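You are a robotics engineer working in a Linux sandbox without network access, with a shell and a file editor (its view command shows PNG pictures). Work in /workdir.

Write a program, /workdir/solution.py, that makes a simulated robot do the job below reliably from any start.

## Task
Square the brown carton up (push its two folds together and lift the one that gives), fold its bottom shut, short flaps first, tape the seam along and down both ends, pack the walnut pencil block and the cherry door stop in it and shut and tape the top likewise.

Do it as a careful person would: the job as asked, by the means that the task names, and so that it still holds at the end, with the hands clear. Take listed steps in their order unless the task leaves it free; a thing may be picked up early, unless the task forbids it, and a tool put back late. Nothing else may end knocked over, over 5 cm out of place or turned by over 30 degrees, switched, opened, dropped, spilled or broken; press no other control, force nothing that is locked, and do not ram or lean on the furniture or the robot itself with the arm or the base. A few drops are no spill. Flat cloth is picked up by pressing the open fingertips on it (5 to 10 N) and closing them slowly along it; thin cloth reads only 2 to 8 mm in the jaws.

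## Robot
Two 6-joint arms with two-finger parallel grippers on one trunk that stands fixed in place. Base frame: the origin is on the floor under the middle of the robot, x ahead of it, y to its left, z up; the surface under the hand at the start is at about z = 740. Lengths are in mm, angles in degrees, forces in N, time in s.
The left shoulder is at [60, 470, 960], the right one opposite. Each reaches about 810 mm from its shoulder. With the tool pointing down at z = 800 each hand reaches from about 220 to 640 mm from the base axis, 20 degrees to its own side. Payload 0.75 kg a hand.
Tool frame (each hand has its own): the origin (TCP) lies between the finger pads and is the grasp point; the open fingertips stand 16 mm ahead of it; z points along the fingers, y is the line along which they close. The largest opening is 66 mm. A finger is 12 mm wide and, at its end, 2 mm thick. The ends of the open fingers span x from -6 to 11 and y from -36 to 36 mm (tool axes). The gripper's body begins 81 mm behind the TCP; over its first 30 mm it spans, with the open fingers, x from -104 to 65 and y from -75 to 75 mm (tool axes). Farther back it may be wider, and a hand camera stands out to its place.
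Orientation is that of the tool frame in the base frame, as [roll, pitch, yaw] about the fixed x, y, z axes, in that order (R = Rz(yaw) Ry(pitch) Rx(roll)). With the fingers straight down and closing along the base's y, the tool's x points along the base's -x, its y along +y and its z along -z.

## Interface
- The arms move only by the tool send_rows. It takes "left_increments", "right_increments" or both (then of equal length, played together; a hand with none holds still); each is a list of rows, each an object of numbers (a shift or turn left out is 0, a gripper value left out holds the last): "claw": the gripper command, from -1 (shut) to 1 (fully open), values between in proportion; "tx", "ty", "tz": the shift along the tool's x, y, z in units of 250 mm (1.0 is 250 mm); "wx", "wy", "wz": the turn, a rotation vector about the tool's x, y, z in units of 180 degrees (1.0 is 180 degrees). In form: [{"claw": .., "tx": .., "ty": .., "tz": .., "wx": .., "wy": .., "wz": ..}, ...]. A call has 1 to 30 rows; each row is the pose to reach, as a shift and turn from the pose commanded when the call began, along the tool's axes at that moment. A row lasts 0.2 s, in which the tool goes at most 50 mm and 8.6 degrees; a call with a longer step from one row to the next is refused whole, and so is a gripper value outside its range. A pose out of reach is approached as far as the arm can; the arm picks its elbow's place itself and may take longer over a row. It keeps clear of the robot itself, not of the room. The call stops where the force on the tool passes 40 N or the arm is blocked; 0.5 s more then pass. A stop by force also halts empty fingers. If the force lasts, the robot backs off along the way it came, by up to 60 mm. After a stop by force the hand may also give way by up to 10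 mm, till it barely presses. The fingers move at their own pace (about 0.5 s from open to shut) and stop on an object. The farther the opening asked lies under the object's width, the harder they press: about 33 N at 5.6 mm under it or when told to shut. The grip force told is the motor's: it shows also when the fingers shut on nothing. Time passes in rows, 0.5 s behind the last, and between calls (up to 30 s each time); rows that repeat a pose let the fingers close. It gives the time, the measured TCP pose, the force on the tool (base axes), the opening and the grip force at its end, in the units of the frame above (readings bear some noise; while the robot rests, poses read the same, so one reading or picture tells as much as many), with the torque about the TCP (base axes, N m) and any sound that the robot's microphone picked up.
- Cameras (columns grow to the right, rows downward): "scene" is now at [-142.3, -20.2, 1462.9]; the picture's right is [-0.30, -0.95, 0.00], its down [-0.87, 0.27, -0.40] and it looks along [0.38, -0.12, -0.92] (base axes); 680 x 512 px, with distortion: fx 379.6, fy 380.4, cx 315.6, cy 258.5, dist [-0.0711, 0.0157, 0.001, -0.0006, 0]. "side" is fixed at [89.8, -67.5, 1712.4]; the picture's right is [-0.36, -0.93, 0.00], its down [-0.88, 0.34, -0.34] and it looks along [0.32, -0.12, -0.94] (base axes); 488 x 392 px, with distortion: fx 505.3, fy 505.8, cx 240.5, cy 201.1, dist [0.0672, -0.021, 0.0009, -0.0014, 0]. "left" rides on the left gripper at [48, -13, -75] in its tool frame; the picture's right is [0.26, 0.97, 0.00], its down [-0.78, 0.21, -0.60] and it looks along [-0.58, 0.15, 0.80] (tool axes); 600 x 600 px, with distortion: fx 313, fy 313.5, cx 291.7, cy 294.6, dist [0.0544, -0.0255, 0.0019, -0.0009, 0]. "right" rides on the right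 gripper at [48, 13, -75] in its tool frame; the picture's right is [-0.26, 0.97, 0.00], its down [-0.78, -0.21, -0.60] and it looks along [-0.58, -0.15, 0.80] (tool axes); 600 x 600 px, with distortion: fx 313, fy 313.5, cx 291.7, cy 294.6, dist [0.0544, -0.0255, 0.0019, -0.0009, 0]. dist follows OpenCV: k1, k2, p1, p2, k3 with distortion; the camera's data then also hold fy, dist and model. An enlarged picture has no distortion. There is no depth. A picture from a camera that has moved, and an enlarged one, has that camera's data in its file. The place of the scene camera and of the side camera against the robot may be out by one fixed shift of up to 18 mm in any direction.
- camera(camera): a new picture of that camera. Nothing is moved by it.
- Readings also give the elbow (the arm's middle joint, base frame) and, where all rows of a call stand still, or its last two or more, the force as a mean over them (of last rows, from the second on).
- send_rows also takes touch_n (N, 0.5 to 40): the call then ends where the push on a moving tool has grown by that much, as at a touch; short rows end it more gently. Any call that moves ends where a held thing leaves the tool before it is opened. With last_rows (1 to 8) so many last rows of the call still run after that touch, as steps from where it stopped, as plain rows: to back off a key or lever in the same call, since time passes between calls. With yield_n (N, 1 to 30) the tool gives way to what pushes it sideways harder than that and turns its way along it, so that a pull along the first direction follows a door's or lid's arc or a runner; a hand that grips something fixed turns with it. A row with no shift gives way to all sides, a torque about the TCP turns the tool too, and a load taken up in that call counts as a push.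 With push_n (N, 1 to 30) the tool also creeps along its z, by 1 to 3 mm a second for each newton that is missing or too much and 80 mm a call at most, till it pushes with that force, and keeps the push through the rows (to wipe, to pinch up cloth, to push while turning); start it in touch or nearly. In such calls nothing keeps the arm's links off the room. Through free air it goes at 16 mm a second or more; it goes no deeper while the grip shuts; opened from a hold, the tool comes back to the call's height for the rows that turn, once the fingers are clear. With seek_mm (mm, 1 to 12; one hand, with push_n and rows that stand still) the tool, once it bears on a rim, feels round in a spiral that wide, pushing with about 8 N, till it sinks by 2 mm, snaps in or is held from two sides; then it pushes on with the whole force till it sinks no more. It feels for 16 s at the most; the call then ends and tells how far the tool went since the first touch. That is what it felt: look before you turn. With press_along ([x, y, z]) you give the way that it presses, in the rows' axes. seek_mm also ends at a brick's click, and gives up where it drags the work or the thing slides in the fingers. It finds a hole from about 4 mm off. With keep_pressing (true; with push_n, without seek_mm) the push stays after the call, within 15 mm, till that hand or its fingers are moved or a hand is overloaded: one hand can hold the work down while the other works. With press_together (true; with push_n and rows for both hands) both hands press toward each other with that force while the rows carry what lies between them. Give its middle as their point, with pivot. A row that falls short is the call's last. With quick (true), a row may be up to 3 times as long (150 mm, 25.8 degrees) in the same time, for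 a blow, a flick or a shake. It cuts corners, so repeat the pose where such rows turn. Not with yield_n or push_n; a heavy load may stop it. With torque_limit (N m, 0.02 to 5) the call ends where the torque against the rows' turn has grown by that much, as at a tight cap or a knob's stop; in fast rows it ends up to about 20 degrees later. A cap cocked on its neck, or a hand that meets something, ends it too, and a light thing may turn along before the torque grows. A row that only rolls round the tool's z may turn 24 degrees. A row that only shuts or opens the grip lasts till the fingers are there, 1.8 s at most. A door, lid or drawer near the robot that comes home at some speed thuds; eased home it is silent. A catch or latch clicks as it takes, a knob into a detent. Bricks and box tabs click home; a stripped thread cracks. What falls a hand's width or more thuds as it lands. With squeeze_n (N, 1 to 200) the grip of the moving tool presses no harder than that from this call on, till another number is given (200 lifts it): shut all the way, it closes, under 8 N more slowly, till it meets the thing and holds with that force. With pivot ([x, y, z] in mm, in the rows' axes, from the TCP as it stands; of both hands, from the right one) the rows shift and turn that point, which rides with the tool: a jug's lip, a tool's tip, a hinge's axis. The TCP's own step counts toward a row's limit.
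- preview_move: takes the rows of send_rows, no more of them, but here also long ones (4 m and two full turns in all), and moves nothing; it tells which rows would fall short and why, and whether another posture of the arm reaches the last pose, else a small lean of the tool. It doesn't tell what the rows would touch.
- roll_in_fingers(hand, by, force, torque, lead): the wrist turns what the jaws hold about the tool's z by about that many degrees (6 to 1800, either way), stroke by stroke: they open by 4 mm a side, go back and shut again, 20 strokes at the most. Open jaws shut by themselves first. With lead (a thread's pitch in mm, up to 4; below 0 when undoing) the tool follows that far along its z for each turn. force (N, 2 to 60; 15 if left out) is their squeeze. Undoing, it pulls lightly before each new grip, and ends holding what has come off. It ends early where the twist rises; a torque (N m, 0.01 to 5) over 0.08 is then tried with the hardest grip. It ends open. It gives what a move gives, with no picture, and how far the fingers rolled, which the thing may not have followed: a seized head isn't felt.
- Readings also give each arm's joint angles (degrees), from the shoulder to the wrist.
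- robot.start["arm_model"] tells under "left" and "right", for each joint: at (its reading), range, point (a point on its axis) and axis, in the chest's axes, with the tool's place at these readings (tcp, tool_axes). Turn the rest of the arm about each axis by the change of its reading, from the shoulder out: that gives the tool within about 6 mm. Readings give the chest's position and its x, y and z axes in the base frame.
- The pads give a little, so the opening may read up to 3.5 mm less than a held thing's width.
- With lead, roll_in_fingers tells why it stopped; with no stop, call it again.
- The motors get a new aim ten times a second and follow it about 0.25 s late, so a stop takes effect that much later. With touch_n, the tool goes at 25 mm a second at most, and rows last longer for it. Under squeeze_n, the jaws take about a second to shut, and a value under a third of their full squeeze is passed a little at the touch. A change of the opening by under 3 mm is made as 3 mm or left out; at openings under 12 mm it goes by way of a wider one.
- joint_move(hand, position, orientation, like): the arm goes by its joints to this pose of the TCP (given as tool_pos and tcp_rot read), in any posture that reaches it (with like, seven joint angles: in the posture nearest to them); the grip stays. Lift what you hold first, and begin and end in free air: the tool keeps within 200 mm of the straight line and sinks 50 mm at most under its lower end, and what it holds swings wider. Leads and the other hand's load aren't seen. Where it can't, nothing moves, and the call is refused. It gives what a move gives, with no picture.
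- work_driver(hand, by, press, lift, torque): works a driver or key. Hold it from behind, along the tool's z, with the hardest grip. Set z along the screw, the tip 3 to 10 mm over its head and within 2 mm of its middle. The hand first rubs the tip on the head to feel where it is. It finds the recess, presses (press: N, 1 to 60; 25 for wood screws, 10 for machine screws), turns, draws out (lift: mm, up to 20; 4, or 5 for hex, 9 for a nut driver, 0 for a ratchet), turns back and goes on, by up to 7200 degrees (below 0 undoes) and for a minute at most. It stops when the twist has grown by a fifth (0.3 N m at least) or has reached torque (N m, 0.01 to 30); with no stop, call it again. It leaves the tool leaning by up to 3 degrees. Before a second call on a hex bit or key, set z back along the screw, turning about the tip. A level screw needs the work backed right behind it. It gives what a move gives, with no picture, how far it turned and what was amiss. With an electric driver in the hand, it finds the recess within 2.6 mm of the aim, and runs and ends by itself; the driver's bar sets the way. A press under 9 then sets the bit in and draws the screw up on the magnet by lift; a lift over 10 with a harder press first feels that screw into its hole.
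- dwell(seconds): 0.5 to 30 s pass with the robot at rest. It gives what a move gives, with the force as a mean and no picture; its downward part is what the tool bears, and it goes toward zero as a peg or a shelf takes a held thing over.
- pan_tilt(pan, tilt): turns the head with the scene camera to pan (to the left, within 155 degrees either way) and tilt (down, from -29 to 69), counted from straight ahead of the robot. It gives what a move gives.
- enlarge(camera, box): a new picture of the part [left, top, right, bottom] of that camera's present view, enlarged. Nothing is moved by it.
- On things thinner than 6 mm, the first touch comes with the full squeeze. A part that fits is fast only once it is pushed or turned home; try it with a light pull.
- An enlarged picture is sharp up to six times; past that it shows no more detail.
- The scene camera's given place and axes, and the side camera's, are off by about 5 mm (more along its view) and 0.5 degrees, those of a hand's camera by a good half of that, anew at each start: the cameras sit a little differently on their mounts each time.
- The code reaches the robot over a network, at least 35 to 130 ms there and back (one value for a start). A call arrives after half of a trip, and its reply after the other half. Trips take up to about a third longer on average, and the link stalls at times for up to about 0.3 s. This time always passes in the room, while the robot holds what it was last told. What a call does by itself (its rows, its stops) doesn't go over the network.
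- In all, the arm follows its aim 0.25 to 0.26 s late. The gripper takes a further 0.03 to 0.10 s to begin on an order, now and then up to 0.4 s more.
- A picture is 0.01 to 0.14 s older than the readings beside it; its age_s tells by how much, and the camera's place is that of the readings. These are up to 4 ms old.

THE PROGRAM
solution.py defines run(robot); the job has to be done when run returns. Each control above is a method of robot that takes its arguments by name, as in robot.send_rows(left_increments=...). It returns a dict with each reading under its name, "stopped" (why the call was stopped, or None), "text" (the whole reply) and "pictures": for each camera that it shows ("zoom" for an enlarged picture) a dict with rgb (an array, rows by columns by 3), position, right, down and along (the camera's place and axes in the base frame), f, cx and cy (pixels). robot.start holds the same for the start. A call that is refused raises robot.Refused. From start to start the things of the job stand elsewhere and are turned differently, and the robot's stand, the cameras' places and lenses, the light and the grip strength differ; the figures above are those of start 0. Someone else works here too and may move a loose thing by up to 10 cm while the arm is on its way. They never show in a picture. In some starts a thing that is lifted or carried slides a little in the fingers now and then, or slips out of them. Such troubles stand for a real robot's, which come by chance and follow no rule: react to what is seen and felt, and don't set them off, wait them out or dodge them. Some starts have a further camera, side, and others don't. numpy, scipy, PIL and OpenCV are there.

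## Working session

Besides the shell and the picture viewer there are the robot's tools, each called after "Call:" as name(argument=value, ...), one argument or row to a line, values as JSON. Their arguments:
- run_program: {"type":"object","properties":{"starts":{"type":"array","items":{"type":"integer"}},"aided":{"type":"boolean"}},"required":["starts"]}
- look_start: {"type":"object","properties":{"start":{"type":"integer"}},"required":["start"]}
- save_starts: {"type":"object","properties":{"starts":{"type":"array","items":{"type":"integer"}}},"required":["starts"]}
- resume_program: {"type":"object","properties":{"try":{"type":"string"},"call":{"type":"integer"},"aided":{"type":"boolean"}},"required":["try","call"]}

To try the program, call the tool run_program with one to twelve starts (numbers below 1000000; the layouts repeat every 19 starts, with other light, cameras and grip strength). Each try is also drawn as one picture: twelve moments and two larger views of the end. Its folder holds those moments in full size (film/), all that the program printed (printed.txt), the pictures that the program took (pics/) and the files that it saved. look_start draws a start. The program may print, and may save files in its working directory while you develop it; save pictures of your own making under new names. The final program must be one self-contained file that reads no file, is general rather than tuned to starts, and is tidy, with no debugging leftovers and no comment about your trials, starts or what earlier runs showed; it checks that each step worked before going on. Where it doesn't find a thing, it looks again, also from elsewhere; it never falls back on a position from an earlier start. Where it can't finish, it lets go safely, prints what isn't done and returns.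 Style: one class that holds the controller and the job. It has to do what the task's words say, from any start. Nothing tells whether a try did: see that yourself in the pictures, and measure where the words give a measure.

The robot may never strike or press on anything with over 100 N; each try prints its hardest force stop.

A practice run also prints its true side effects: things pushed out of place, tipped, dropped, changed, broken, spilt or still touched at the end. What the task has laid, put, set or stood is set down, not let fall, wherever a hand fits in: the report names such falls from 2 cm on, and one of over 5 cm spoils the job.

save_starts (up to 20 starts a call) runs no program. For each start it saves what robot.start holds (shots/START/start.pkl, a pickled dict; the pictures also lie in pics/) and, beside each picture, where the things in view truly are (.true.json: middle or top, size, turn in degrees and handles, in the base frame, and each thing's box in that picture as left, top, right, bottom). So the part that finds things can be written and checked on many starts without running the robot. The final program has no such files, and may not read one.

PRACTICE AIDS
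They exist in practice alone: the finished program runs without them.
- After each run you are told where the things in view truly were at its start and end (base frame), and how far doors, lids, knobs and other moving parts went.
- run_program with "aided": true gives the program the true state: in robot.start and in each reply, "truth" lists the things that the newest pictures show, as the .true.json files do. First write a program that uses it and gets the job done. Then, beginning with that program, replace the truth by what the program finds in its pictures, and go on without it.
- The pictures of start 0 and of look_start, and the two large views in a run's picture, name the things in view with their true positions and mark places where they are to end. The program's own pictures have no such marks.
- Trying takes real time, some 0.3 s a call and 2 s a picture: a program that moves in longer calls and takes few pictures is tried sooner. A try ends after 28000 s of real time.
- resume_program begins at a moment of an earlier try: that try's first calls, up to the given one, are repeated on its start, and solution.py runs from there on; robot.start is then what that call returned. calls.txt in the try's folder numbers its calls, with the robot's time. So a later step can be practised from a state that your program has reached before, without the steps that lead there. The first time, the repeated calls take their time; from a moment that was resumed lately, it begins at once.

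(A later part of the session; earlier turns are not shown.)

View /tmp/m.png

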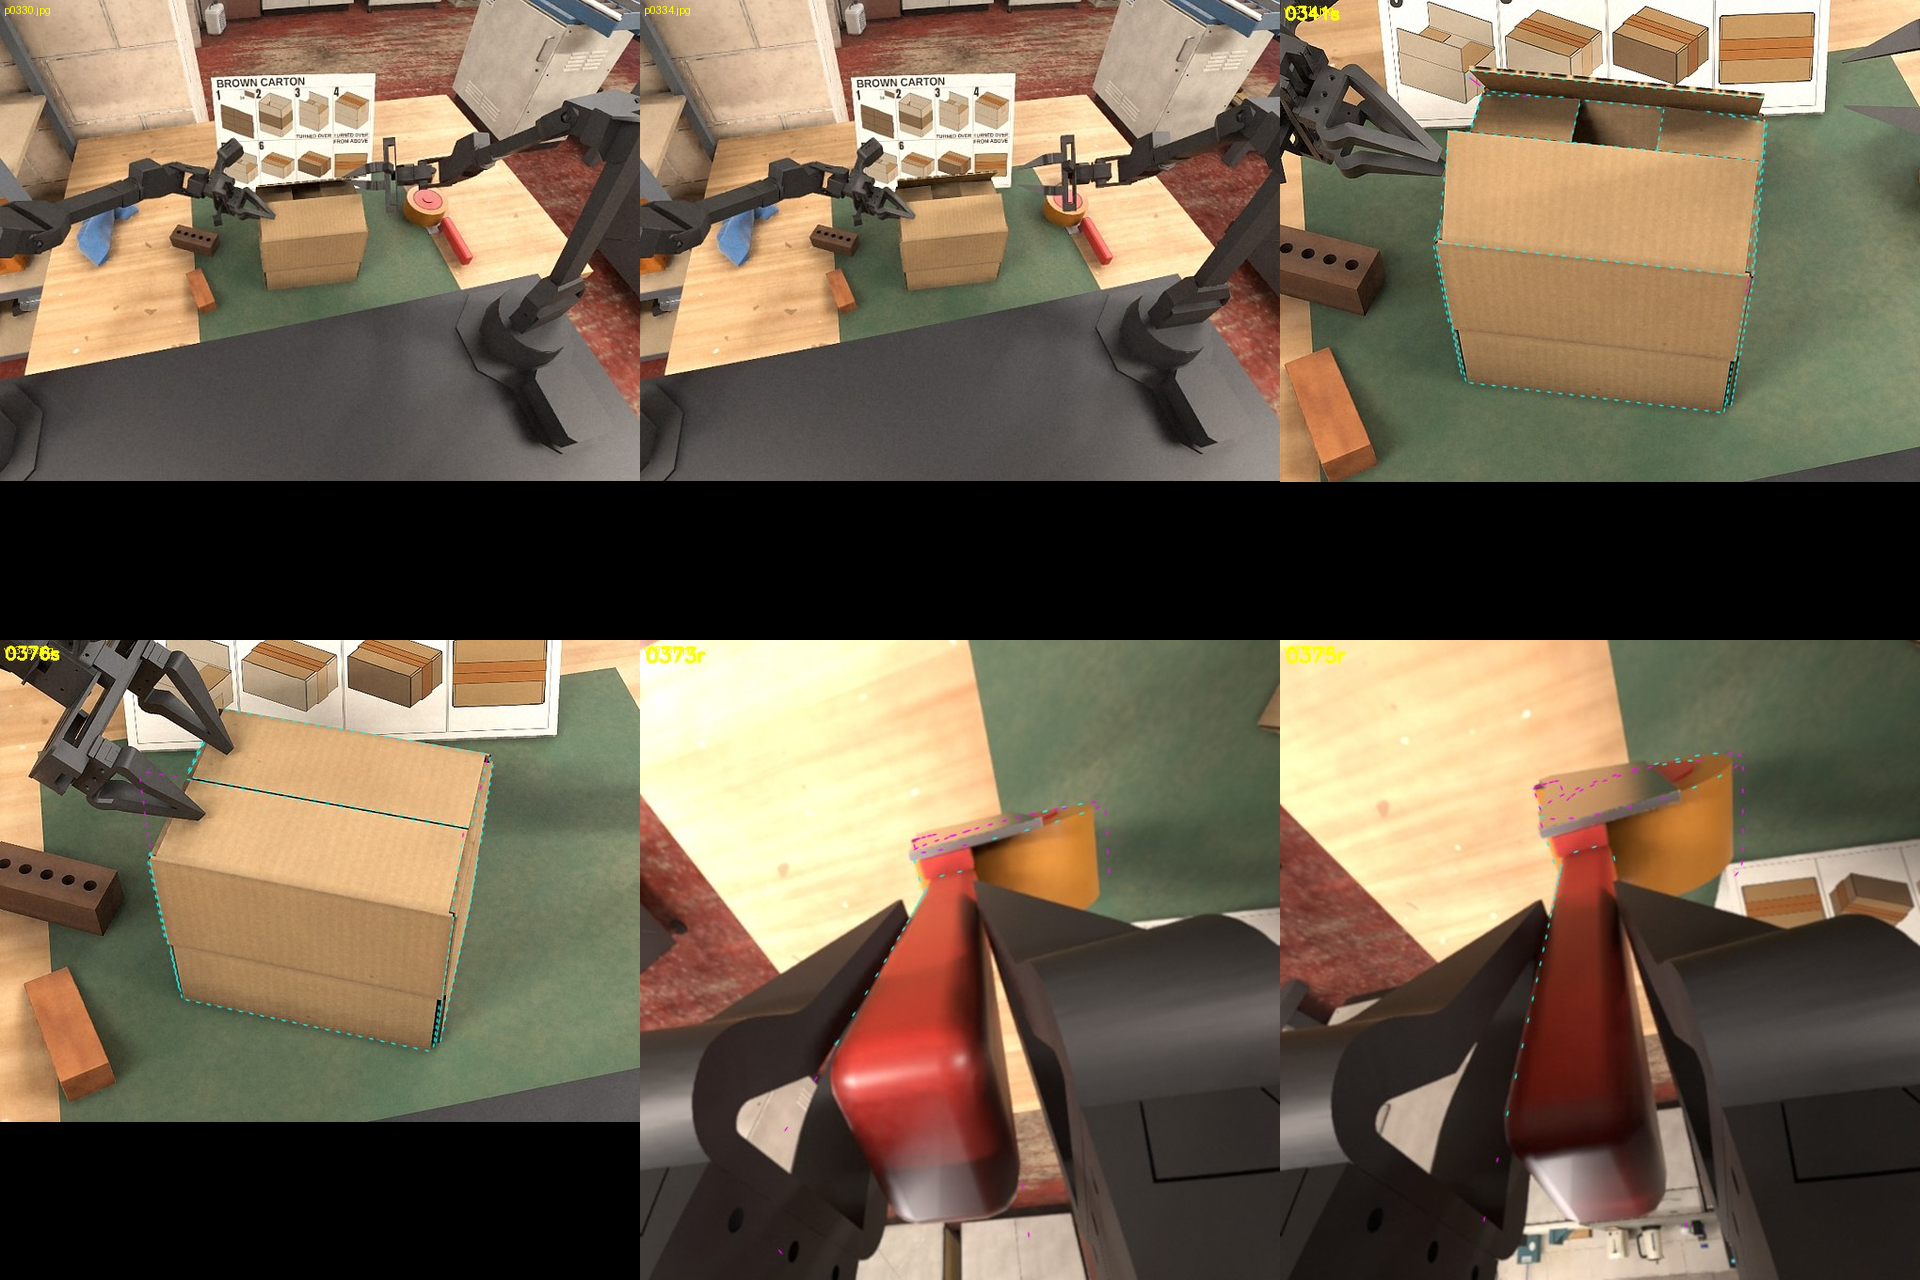

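```bash
cd /workdir; wc -l src/*.py dev/dv.py dev/dr.py; cat src/p1.py
```

```text
  218 src/p1.py
  343 src/p2.py
  312 src/p3.py
  146 src/p4.py
  295 src/p5.py
  242 src/p6.py
   17 src/p9.py
   76 dev/dv.py
   57 dev/dr.py
 1706 total
"""Set up a flat carton, tape its bottom, pack two wooden things, then shut and tape its top.

Lengths are in mm and angles in degrees. A pose is a pair (position, rotation matrix) in the base frame.
The arms' readings are off by some degrees, so the arms and cameras are first calibrated on the flat
carton. From then on every step is planned from shape models that are fitted to the pictures.
"""
import functools
import itertools
import math
import re

import cv2
import numpy as np
from scipy.linalg import block_diag
from scipy.ndimage import gaussian_filter1d, maximum_filter1d
from scipy.spatial import ConvexHull
from scipy.spatial.transform import Rotation

# ---------------------------------------------------------------- geometry

AHEAD, LEFT, UP = np.eye(3)
LEVEL = np.array([1., 1., 0.])
TABLE = 740.


def sin(angle):
    return math.sin(math.radians(angle))


def cos(angle):
    return math.cos(math.radians(angle))


def wrap(angle, period=360):
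    return (angle + period / 2) % period - period / 2


def norm(v):
    return np.linalg.norm(v, axis=-1)


def unit(v):
    return np.asarray(v, float) / norm(v)


def ramp(value, zero, one):
    return np.clip((value - zero) / (one - zero), 0, 1)


def spin(vector):
    """The rotation matrix of a rotation vector."""
    return cv2.Rodrigues(np.radians(np.asarray(vector, float)))[0]


def turn_of(R):
    """The rotation vector of a rotation matrix."""
    return np.degrees(Rotation.from_matrix(R).as_rotvec())


def heading(v):
    return math.degrees(math.atan2(v[1], v[0]))


def toward(bearing):
    return np.array([cos(bearing), sin(bearing), 0.])


def frame(z, x):
    """The axes with this z, and with x as near to the given one as can be."""
    z = unit(z)
    x = unit(x - z * (x @ z))
    return np.column_stack([x, np.cross(z, x), z])


def pointing(bearing, dip, roll=0):
    """Tool axes with the fingers toward a bearing and below the level; at roll 0 the jaws are level."""
    ahead = toward(bearing)
    return frame(cos(dip) * ahead - sin(dip) * UP, -sin(dip) * ahead - cos(dip) * UP) @ spin(roll * UP)


def compose(a, b):
    return a[0] + a[1] @ b[0], a[1] @ b[1]


def invert(pose):
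    return -pose[1].T @ pose[0], pose[1].T


def shifted(pose, offset):
    return pose[0] + offset, pose[1]


def swung(pose, centre, turn):
    """The pose after a turn (a rotation vector) about a point."""
    R = spin(turn)
    return centre + R @ (pose[0] - centre), R @ pose[1]


def between(a, b, t):
    return a[0] + t * (b[0] - a[0]), a[1] @ spin(t * turn_of(a[1].T @ b[1]))


def block(x, y, z):
    """An axis-parallel box from its spans, as (middle, axes, half sizes)."""
    spans = np.array([x, y, z], float)
    return spans.mean(1), np.eye(3), np.abs(spans[:, 1] - spans[:, 0]) / 2


def placed(pose, boxes):
    return [compose(pose, box) + (box[2],) for box in boxes]


def skin(boxes, step=18):
    """Points on the faces of boxes."""
    points = []
    for middle, R, half in boxes:
        grid = np.stack(np.meshgrid(*[np.linspace(-1, 1, int(2 * h / step) + 2) for h in half]), -1).reshape(-1, 3)
        points.append(middle + (grid[np.abs(grid).max(1) == 1] * half) @ R.T)
    return np.vstack(points)


def distance(clouds, boxes, limit=60.):
    """For each cloud of points, its distance to the nearest box, up to a limit; below zero if it is in one."""
    clouds = np.asarray(clouds)
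    least, low, high = np.full(len(clouds), limit), clouds.min(1), clouds.max(1)
    for middle, R, half in boxes:
        extent = np.abs(R) @ half + limit
        near = ((low < middle + extent) & (high > middle - extent)).all(1)
        if near.any():
            out = np.abs((clouds[near] - middle) @ R) - half
            least[near] = np.minimum(least[near], (norm(np.maximum(out, 0)) + np.minimum(out.max(-1), 0)).min(1))
    return least


# ---------------------------------------------------------------- the robot's build

HANDS = ('left', 'right')
SHOULDER = {'left': np.array([60., 470., 960.]), 'right': np.array([60., -470., 960.])}
JOINT_SIGNS = {'left': np.array([-1., 1, 1, -1, 1, -1]), 'right': np.ones(6)}
JOINT_RANGE = np.array([[-175., -104, 24, -175, 4, -175], [175., 70, 178, 175, 126, 175]])
JOINT_STIFFNESS = np.array([95., 400, 200, 40, 90, 25])  # N m per radian
JOINT_LAG = np.array([[.13, 1.45, .35, .25, .2, .15], [-.13, -.35, -.45, -.25, -.2, -.25]])  # falling, rising
UPPER_ARM, FOREARM, WRIST = np.array([60., 0., 300.]), 300., 200.
FLANGE = np.array([[0., 0, 1], [0, 1, 0], [-1, 0, 0]])
FULL_OPENING = 66.
BASE_PLATE = block((-300, 185), (-800, 800), (780, 833))
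TABLE_TOP = block((150, 1200), (-1200, 1200), (TABLE - 200, TABLE))
# What the readings may be off by: for each arm its joints, its base, and its camera's place and axes; then the head's
ERROR_SIZES = np.array(([1, 1, 1, 3, 3, 3] + [6] * 3 + [3] * 3 + [.4] * 3) * 2 + [11] * 3 + [.5] * 3)
ERRORS_OF = {'left': slice(0, 15), 'right': slice(15, 30), 'scene': slice(30, 36)}


def forward(hand, joints):
    """The tool's pose, and a point on each joint's axis with the axis."""
    q = joints * JOINT_SIGNS[hand]
    waist = spin(q[0] * UP)
    elbow = SHOULDER[hand] + waist @ spin(q[1] * LEFT) @ UPPER_ARM
    forearm = waist @ spin((q[1] + q[2] - 90) * LEFT)
    wrist = elbow + FOREARM * forearm[:, 0]
    rolled = forearm @ spin(q[3] * AHEAD)
    palm = rolled @ spin(q[4] * LEFT) @ spin(q[5] * AHEAD)
    points = np.array([SHOULDER[hand], SHOULDER[hand], elbow, wrist, wrist, wrist])
    axes = np.array([UP, waist[:, 1], waist[:, 1], forearm[:, 0], rolled[:, 1], palm[:, 0]])
    return (wrist + WRIST * palm[:, 0], palm @ FLANGE), points, axes * JOINT_SIGNS[hand][:, None]


def inverse(hand, pose):
    """The joint angles for a tool pose, elbow up and wrist bent forward; None if it is too far."""
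    x, y, z = pose[0] - WRIST * pose[1][:, 2] - SHOULDER[hand]
    out, upper = math.hypot(x, y), norm(UPPER_ARM)
    span = math.hypot(out, z)
    if not 80 < span < upper + FOREARM - .5:
        return None
    lean = math.atan2(out, z) - math.acos((upper ** 2 + span ** 2 - FOREARM ** 2) / (2 * upper * span))
    shoulder = lean - math.atan2(UPPER_ARM[0], UPPER_ARM[2])
    elbow = (math.atan2(out - upper * math.sin(lean), z - upper * math.cos(lean)) - shoulder + 1) % math.tau - 1
    arm = np.degrees([math.atan2(y, x), shoulder, elbow])
    M = (spin(arm[0] * UP) @ spin((arm[1] + arm[2] - 90) * LEFT)).T @ pose[1] @ FLANGE.T
    wrist = np.degrees([math.atan2(M[1, 0], -M[2, 0]), math.acos(np.clip(M[0, 0], -1, 1)), math.atan2(M[0, 1], M[0, 2])])
    return np.r_[arm, wrist] * JOINT_SIGNS[hand]


def leeway(joints):
    """How far the joints are from the ends of their ranges; below zero beyond them."""
    return -99. if joints is None else min((joints - JOINT_RANGE[0]).min(), (JOINT_RANGE[1] - joints).min())


def hand_boxes(hand, opening):
    """The gripper in tool axes: fingers, slide, the two cameras and the wrist."""
    side = 1 if hand == 'right' else -1
    fingers = [block((-6 - 20 * f, 11 + 14 * f * f), (s * opening / 2, s * (opening / 2 + 2 + 20 * f)),
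                     (16 - 65 * f, 16 - 65 * f + 22)) for f in (1 / 3, 2 / 3, 1) for s in (1, -1)]
    links = block((-20, 20), (-opening / 2 - 30, opening / 2 + 30), (-76, -49))
    return fingers + [links, block((-20, 20), (-77, 77), (-100, -76)), block((-120, -65), (-25, 25), (-137, -93)),
                      block((40, 65), (side, 25 * side), (-98, -75)), block((-60, 30), (-25, 25), (-150, -100)),
                      block((-35, 30), (-28, 28), (-225, -150))]


@functools.lru_cache(None)
def hand_skin(hand, opening):
    return skin(hand_boxes(hand, opening))


def limb_boxes(points, axes):
    """The upper arm and the forearm."""
    return [((a + b) / 2, frame(b - a, axes[1]), np.array([30, 30, norm(b - a) / 2 + 15]))
            for a, b in ((points[1], points[2]), (points[2], points[3]))]


def tip_at(point, R, across=2.5, sideways=0.):
    """The tool pose that has the fingertips at a point; across picks a place on their width, -6 to 11."""
    return point - R @ [across, sideways, 16], R


def touching(point, normal, R):
    """The tool pose that has the fingertips' foremost edge at a point of a face."""
    return tip_at(point, R, -6 if R[:, 0] @ normal > 0 else 11)
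```

```bash
cd /workdir; cat src/p3.py
```

```text
# ---------------------------------------------------------------- the controller and the job

PARKED = {'left': tip_at(np.array([330., 330., 1000.]), pointing(-40, 70)),
          'right': tip_at(np.array([330., -600., 1000.]), pointing(0, 85))}
CLEARANCE = 22.
# Where to search for each thing: the middle and usual yaw, how far from it, and the turns to try
SEARCH = {'leaflet': ((700, -150, -90), (200, 300), range(-36, 37, 6)),
          'carton': ((400, -180, -90), (240, 400), range(-72, 73, 6)),
          'tape gun': ((430, -500, 0), (240, 320), range(-80, 81, 8)),
          'pencil block': ((440, 50, 0), (260, 480), range(0, 180, 12)),
          'door stop': ((440, 50, 0), (260, 480), range(0, 360, 12))}
LEAST_MATCH = {'leaflet': .4, 'carton': .5, 'tape gun': .42, 'pencil block': .55, 'door stop': .55}
# Bearing, dip and roll of the hands for the calibration; they span the postures of the job
CALIBRATION_VIEWS = {'left': [(-70, 55, 0), (-80, 58, -85), (-105, 38, 0), (-70, 55, 70),
                              (-50, 75, 0), (-95, 30, -50), (-115, 55, 20), (-85, 42, 30)],
                     'right': [(0, 88, 0), (75, 55, 0), (90, 35, -80), (30, 50, 70),
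                               (115, 55, 0), (50, 40, 0), (90, 70, -90), (65, 45, -90)]}
ITEMS = ('pencil block', 'door stop')


class CartonPacker:
    """Moves the two arms, keeps track of the things, and does the job step by step."""

    def __init__(self, robot):
        self.robot, self.reading, self.sounds = robot, robot.start, ''
        self.errors, self.errors_cov = np.zeros(len(ERROR_SIZES)), np.diag(ERROR_SIZES ** 2)
        self.things, self.overview, self.gun_home = {}, None, None
        self.opening = {hand: float(robot.start[hand + '_gripper_width']) for hand in HANDS}
        self.held = dict.fromkeys(HANDS)  # a thing's name and its pose in tool axes
        self.sent, self.goal, self.lean, self.trim, self.push = {}, {}, {}, {}, {}
        self.start_afresh()

    # ------------------------------------------------------------ readings

    def call(self, control, **arguments):
        reply = getattr(self.robot, control)(**arguments)
        if 'left_tool_pos' in reply:
            self.reading = reply
        self.sounds += ' '.join(line for line in reply.get('text', '').splitlines() if line.startswith('heard'))
        for hand in HANDS:
            if self.held[hand]:
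                name, pose = self.held[hand]
                self.things[name] = dict(self.things[name], pose=compose(self.pose(hand), pose))
        return reply

    def joints(self, hand):
        return np.delete(np.array(self.reading[hand + '_joint angles'], float), 2)

    def width(self, hand):
        return self.reading[hand + '_gripper_width']

    def read_pose(self, hand):
        R = Rotation.from_euler('xyz', self.reading[hand + '_tcp_rot'], degrees=True).as_matrix()
        return np.array(self.reading[hand + '_tool_pos'], float), R

    def arm(self, hand, joints, errors=None):
        """Where the tool and the joints truly are at these joint readings."""
        error = (self.errors if errors is None else errors)[ERRORS_OF[hand]]
        pose, points, axes = forward(hand, joints + error[:6])
        return shifted(pose, error[6:9]), points + error[6:9], axes

    def pose(self, hand):
        return self.arm(hand, self.joints(hand))[0]

    def joints_for(self, hand, pose):
        """The joint readings at which the tool truly has this pose; None if it is too far."""
        error = self.errors[ERRORS_OF[hand]]
        joints = inverse(hand, shifted(pose, -error[6:9]))
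        return None if joints is None else joints - error[:6]

    def start_afresh(self):
        """Take the present poses as the commanded ones, as the robot does at the start and after a stop."""
        for hand in HANDS:
            self.sent[hand], self.goal[hand] = self.read_pose(hand), self.joints(hand)
            self.lean[hand], self.trim[hand], self.push[hand] = np.zeros(6), np.zeros(6), np.zeros(3)

    def aim(self, hand):
        return self.arm(hand, self.goal[hand])[0]

    def holds(self, hand):
        return self.held[hand] and self.held[hand][0]

    def tip(self, hand, pose):
        """What a hand touches things with at this pose: its fingertips, or the tape gun's roller."""
        offset = compose(self.held[hand][1], (ROLLER, np.eye(3)))[0] if self.holds(hand) == 'tape gun' else 16 * UP
        return pose[0] + pose[1] @ offset

    def overshoot(self, hand):
        return self.tip(hand, self.pose(hand)) - self.tip(hand, self.aim(hand))

    # ------------------------------------------------------------ moving

    def commands(self, hand, track, push):
        """The poses to command so that the soft, rubbing joints follow a track while the tool's push goes over
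        to the given one."""
        poses, before = [], self.push[hand]
        for k, joints in enumerate(track):
            self.lean[hand] = np.clip(self.lean[hand] + (joints - self.goal[hand]) / .15, -1, 1)
            self.goal[hand], self.push[hand] = joints, before + (push - before) * (k + 1) / len(track)
            pose, points, axes = self.arm(hand, joints)
            falling, rising = JOINT_LAG.copy()
            falling[1] *= ((points[2] + 1.5 * points[3] - 2.5 * points[0]) @ np.cross(axes[1], UP)) / 1000
            lag = falling + (rising - falling) * (self.lean[hand] + 1) / 2
            torques = np.cross(axes, self.tip(hand, pose) - points) @ self.push[hand] / 1000
            order = joints - lag + self.trim[hand] + np.degrees(torques / JOINT_STIFFNESS)
            poses.append(forward(hand, np.clip(order, JOINT_RANGE[0] - [0, 0, 6, 0, 0, 0], JOINT_RANGE[1]))[0])
        return poses

    def follow(self, tracks, push=None, opening=None):
        """Play joint tracks of one or both hands. push and opening are given by hand; both last beyond the call."""
        count, push = max(map(len, tracks.values())), dict(self.push, **push or {})
        self.opening.update(opening or {})
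        self.play({hand: self.commands(hand, track + track[-1:] * (count - len(track)), push[hand]) for hand, track in tracks.items()})

    def play(self, orders):
        """Command lists of poses, by hand, in rows that are short enough."""
        rows = [{hand: self.sent[hand] for hand in orders}]
        for poses in zip(*orders.values()):
            legs = {hand: (rows[-1][hand], pose) for hand, pose in zip(orders, poses)}
            parts = max(self.steps(*leg, 45, 8) for leg in legs.values())
            rows += [{hand: between(*leg, (k + 1) / parts) for hand, leg in legs.items()} for k in range(parts)]
        for first in range(1, len(rows), 30):
            batch = rows[first:first + 30]
            stopped = self.call('send_rows', **{hand + '_increments': self.increments(hand, [row[hand] for row in batch])
                                                for hand in orders})['stopped']
            freed = re.search(r'row (\d+) \((\w+) hand\): the held thing left', stopped or '')
            if freed and self.opening[freed[2]]:  # open fingers were only wedged apart
                rest = {hand: [row.get(hand, self.sent[hand]) for row in rows[first + int(freed[1]) - 1:]] for hand in HANDS}
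                self.sent = {hand: self.read_pose(hand) for hand in HANDS}
                return self.play(rest)
            if stopped:
                self.start_afresh()
                raise RuntimeError('a move was stopped: ' + stopped)
            self.sent.update(batch[-1])

    def increments(self, hand, poses):
        rows, claw = [], 2 * self.opening[hand] / FULL_OPENING - 1
        for pose in poses:
            shift, R = compose(invert(self.sent[hand]), pose)
            values = np.r_[shift / 250, turn_of(R) / 180, np.clip(claw, -1, 1)].tolist()
            rows.append(dict(zip(('tx', 'ty', 'tz', 'wx', 'wy', 'wz', 'claw'), values)))
        return rows

    @staticmethod
    def steps(a, b, length, angle):
        return max(1, math.ceil(norm(b[0] - a[0]) / length), math.ceil(norm(turn_of(a[1].T @ b[1])) / angle))

    def tracks(self, ways, step):
        """Joint tracks along straight lines through each hand's poses, in step with each other; None if a hand
        can't follow its way."""
        tracks = {hand: [] for hand in ways}
        for k in range(max(map(len, ways.values())) - 1):
            legs = {hand: way[k:k + 2] for hand, way in ways.items() if k + 1 < len(way)}
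            count = max(self.steps(*leg, step, min(6, step / 2)) for leg in legs.values())
            for hand, leg in legs.items():
                tracks[hand] += [self.joints_for(hand, between(*leg, (j + 1) / count)) for j in range(count)]
        for track in tracks.values():
            if min(map(leeway, track)) < -1.5 or np.abs(np.diff(track, axis=0)).max(initial=0) > 60:
                return None
        return tracks

    def move(self, step=12, push=None, opening=None, **ways):
        """Move hands in straight lines to a pose, or through a list of poses; step is the way of a row."""
        ways = {hand: [self.aim(hand)] + (way if isinstance(way, list) else [way]) for hand, way in ways.items()}
        tracks = self.tracks(ways, step)
        if not tracks:
            raise RuntimeError('a move is out of reach')
        self.follow(tracks, push, opening)

    def nudge(self, step=12, push=None, **offsets):
        self.move(step, push, **{hand: shifted(self.aim(hand), offset) for hand, offset in offsets.items()})

    def bear(self, **pushes):
        """Change the force with which hands press, where they are."""
        self.follow({hand: [self.goal[hand]] * 3 for hand in pushes}, push=pushes)

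    def grip(self, **openings):
        self.follow({hand: [self.goal[hand]] * 3 for hand in openings}, opening=openings)

    def press(self, **pushes):
        """Press on what the hands are at, and move their aims to where it truly is; tells by how much, by hand."""
        self.bear(**pushes)
        moved = dict.fromkeys(pushes, np.zeros(3))
        for _ in range(4):
            offsets = {hand: unit(push) * (unit(push) @ self.overshoot(hand)) for hand, push in pushes.items()}
            if max(map(norm, offsets.values())) < 2:
                return moved
            self.nudge(4, **offsets)
            moved = {hand: moved[hand] + offsets[hand] for hand in pushes}
        raise RuntimeError('a hand found nothing to press on')

    def relax(self, step=12, opening=None, **ways):
        """Stop pressing, and then move away."""
        self.follow({hand: [self.goal[hand]] * 2 for hand in ways}, push=dict.fromkeys(ways, np.zeros(3)), opening=opening)
        self.move(step, **ways)

    def grasp(self, hand, least, most):
        self.grip(**{hand: 0.})
        if not least < self.width(hand) < most:
            raise RuntimeError('the %s hand missed its hold' % hand)

    def settle(self, *hands):
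        """In free air: take out what the joints still fall short of their goal."""
        for _ in range(3):
            off = [hand for hand in hands if self.steps(self.pose(hand), self.aim(hand), 1.5, .7) > 1]
            if not off:
                return
            for hand in off:
                short = self.goal[hand] - self.joints(hand)
                lean = np.where(np.abs(short) > .12, np.sign(short), self.lean[hand])
                self.trim[hand] = np.clip(self.trim[hand] + short * np.where(lean == self.lean[hand], 1, .3), -4, 4)
                self.lean[hand] = lean
            self.follow({hand: [self.goal[hand]] for hand in off})

    # ------------------------------------------------------------ keeping clear

    def arm_boxes(self, hand):
        pose, points, axes = self.arm(hand, self.joints(hand))
        return placed(pose, hand_boxes(hand, self.width(hand))) + limb_boxes(points, axes)

    def thing_boxes(self, *spared):
        """The room that the things take. Spare things by name, and the carton's bodies by number."""
        return [box for name, thing in self.things.items() if name not in spared
                for k, box in enumerate(boxes_of(thing)) if name != 'carton' or k not in spared]

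    def obstacles(self, hand, spared=()):
        """What a hand must keep clear of. Until the things are found, that is all the room they might take."""
        spared += (self.holds(hand),)
        boxes = [BASE_PLATE] + self.thing_boxes(*spared)
        boxes += [] if 'table' in spared else [TABLE_TOP]
        boxes += [] if 'arm' in spared else self.arm_boxes(HANDS[hand == 'left'])
        if 'leaflet' not in self.things:
            boxes += [block((150, 900), (-900, 900), (TABLE, 840)), block((660, 900), (-550, 250), (TABLE, 1010))]
        return boxes

    def clearances(self, hand, track, boxes, opening=None):
        """How near the hand, what it holds and the forearm come to the boxes at each point of a track."""
        points = hand_skin(hand, round(self.opening[hand] if opening is None else opening))
        if self.held[hand]:
            name, pose = self.held[hand]
            points = np.vstack([points, skin(boxes_of(dict(self.things[name], pose=pose)))])
        arms = [self.arm(hand, joints) for joints in track]
        forearms = [np.linspace(arm[1][2], arm[1][3], 12) for arm in arms]
        return np.minimum(distance([points @ R.T + p for (p, R), _, _ in arms], boxes), distance(forearms, boxes, 100.) - 36)

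    def ease(self, hand, way, spared=(), opening=None):
        """How well a hand can play a list of poses: 1 with room to spare in joints and space, 0 or less if not at all."""
        tracks = self.tracks({hand: way[:1] + way}, 35)
        if not tracks:
            return -1.
        track = np.array(tracks[hand])
        room = self.clearances(hand, track, self.obstacles(hand, spared), opening).min()
        return min(1., min(map(leeway, track)) / 10, (track[:, 4].min() - 6) / 14, (room - 2) / 16)

    def choose(self, hand, ways, spared=(), opening=None):
        """The first of the ways that a hand plays with ease, else the easiest; None if it can play none."""
        best, chosen = 0., None
        for way in ways:
            ease = self.ease(hand, way, spared, opening)
            if ease > best + .05 * bool(chosen):
                best, chosen = ease, way
            if best > .94:
                break
        return chosen

    def detours(self, hand, start, end):
        """Lists of joint readings to go by: none at first, then ever bolder ones, back from and above both ends."""
        yield []
        rng = np.random.default_rng(0)
        for boldness in np.linspace(.3, 1.5, 400):
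            vias = []
            for joints in (start, end):
                pose = self.arm(hand, joints)[0]
                offset = rng.uniform(0, 180) * UP - rng.uniform(0, 120) * pose[1][:, 2] + rng.normal(0, 50, 3) * LEVEL
                via = self.joints_for(hand, shifted(pose, boldness * offset))
                if leeway(via) > 0 and rng.random() < .8:
                    vias.append(via)
            yield vias

    def free_track(self, hand, stops, boxes, opening, step):
        """The joint track through these readings if it keeps clear, else None. Near its ends less room will do."""
        track = stops[:1]
        for a, b in zip(stops, stops[1:]):
            track += list(np.linspace(a, b, 3 + int(norm((b - a) * [10, 10, 8, 6, 6, 5]) / step))[1:])
        gone = np.r_[0, np.cumsum(norm(np.diff([self.arm(hand, joints)[0][0] for joints in track], axis=0)))]
        room = self.clearances(hand, track, boxes, opening)
        needed = np.minimum(max(room[0], 0) + .15 * gone, max(room[-1], 0) + .15 * (gone[-1] - gone)) - 3
        return track if (room >= np.minimum(needed, CLEARANCE))[1:-1].all() else None

    def travel(self, hand, pose, opening=None, exact=True):
        """Go to a pose through free air, around whatever is in the way."""
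        start, end = self.goal[hand], self.joints_for(hand, pose)
        if leeway(end) < 0:
            raise RuntimeError('the %s hand cannot reach' % hand)
        boxes, opening = self.obstacles(hand), self.opening[hand] if opening is None else opening
        for vias in self.detours(hand, start, end):
            track = self.free_track(hand, [start] + vias + [end], boxes, opening, 28)
            if track and self.free_track(hand, [start] + vias + [end], boxes, opening, 7):
                break
        else:
            raise RuntimeError('the %s hand finds no free way' % hand)
        self.trim[hand], self.push[hand] = np.zeros(6), np.zeros(3)
        closing = [start] * 2 * (opening < self.opening[hand] - 10)
        self.follow({hand: closing + track[1:-1] + [(track[-2] + 2 * end) / 3, end]}, opening={hand: opening})
        if exact:
            self.settle(hand)

    def park(self, *hands):
        for hand in hands or HANDS:
            if norm(self.aim(hand)[0] - PARKED[hand][0]) > 40:
                self.travel(hand, PARKED[hand], exact=False)
```

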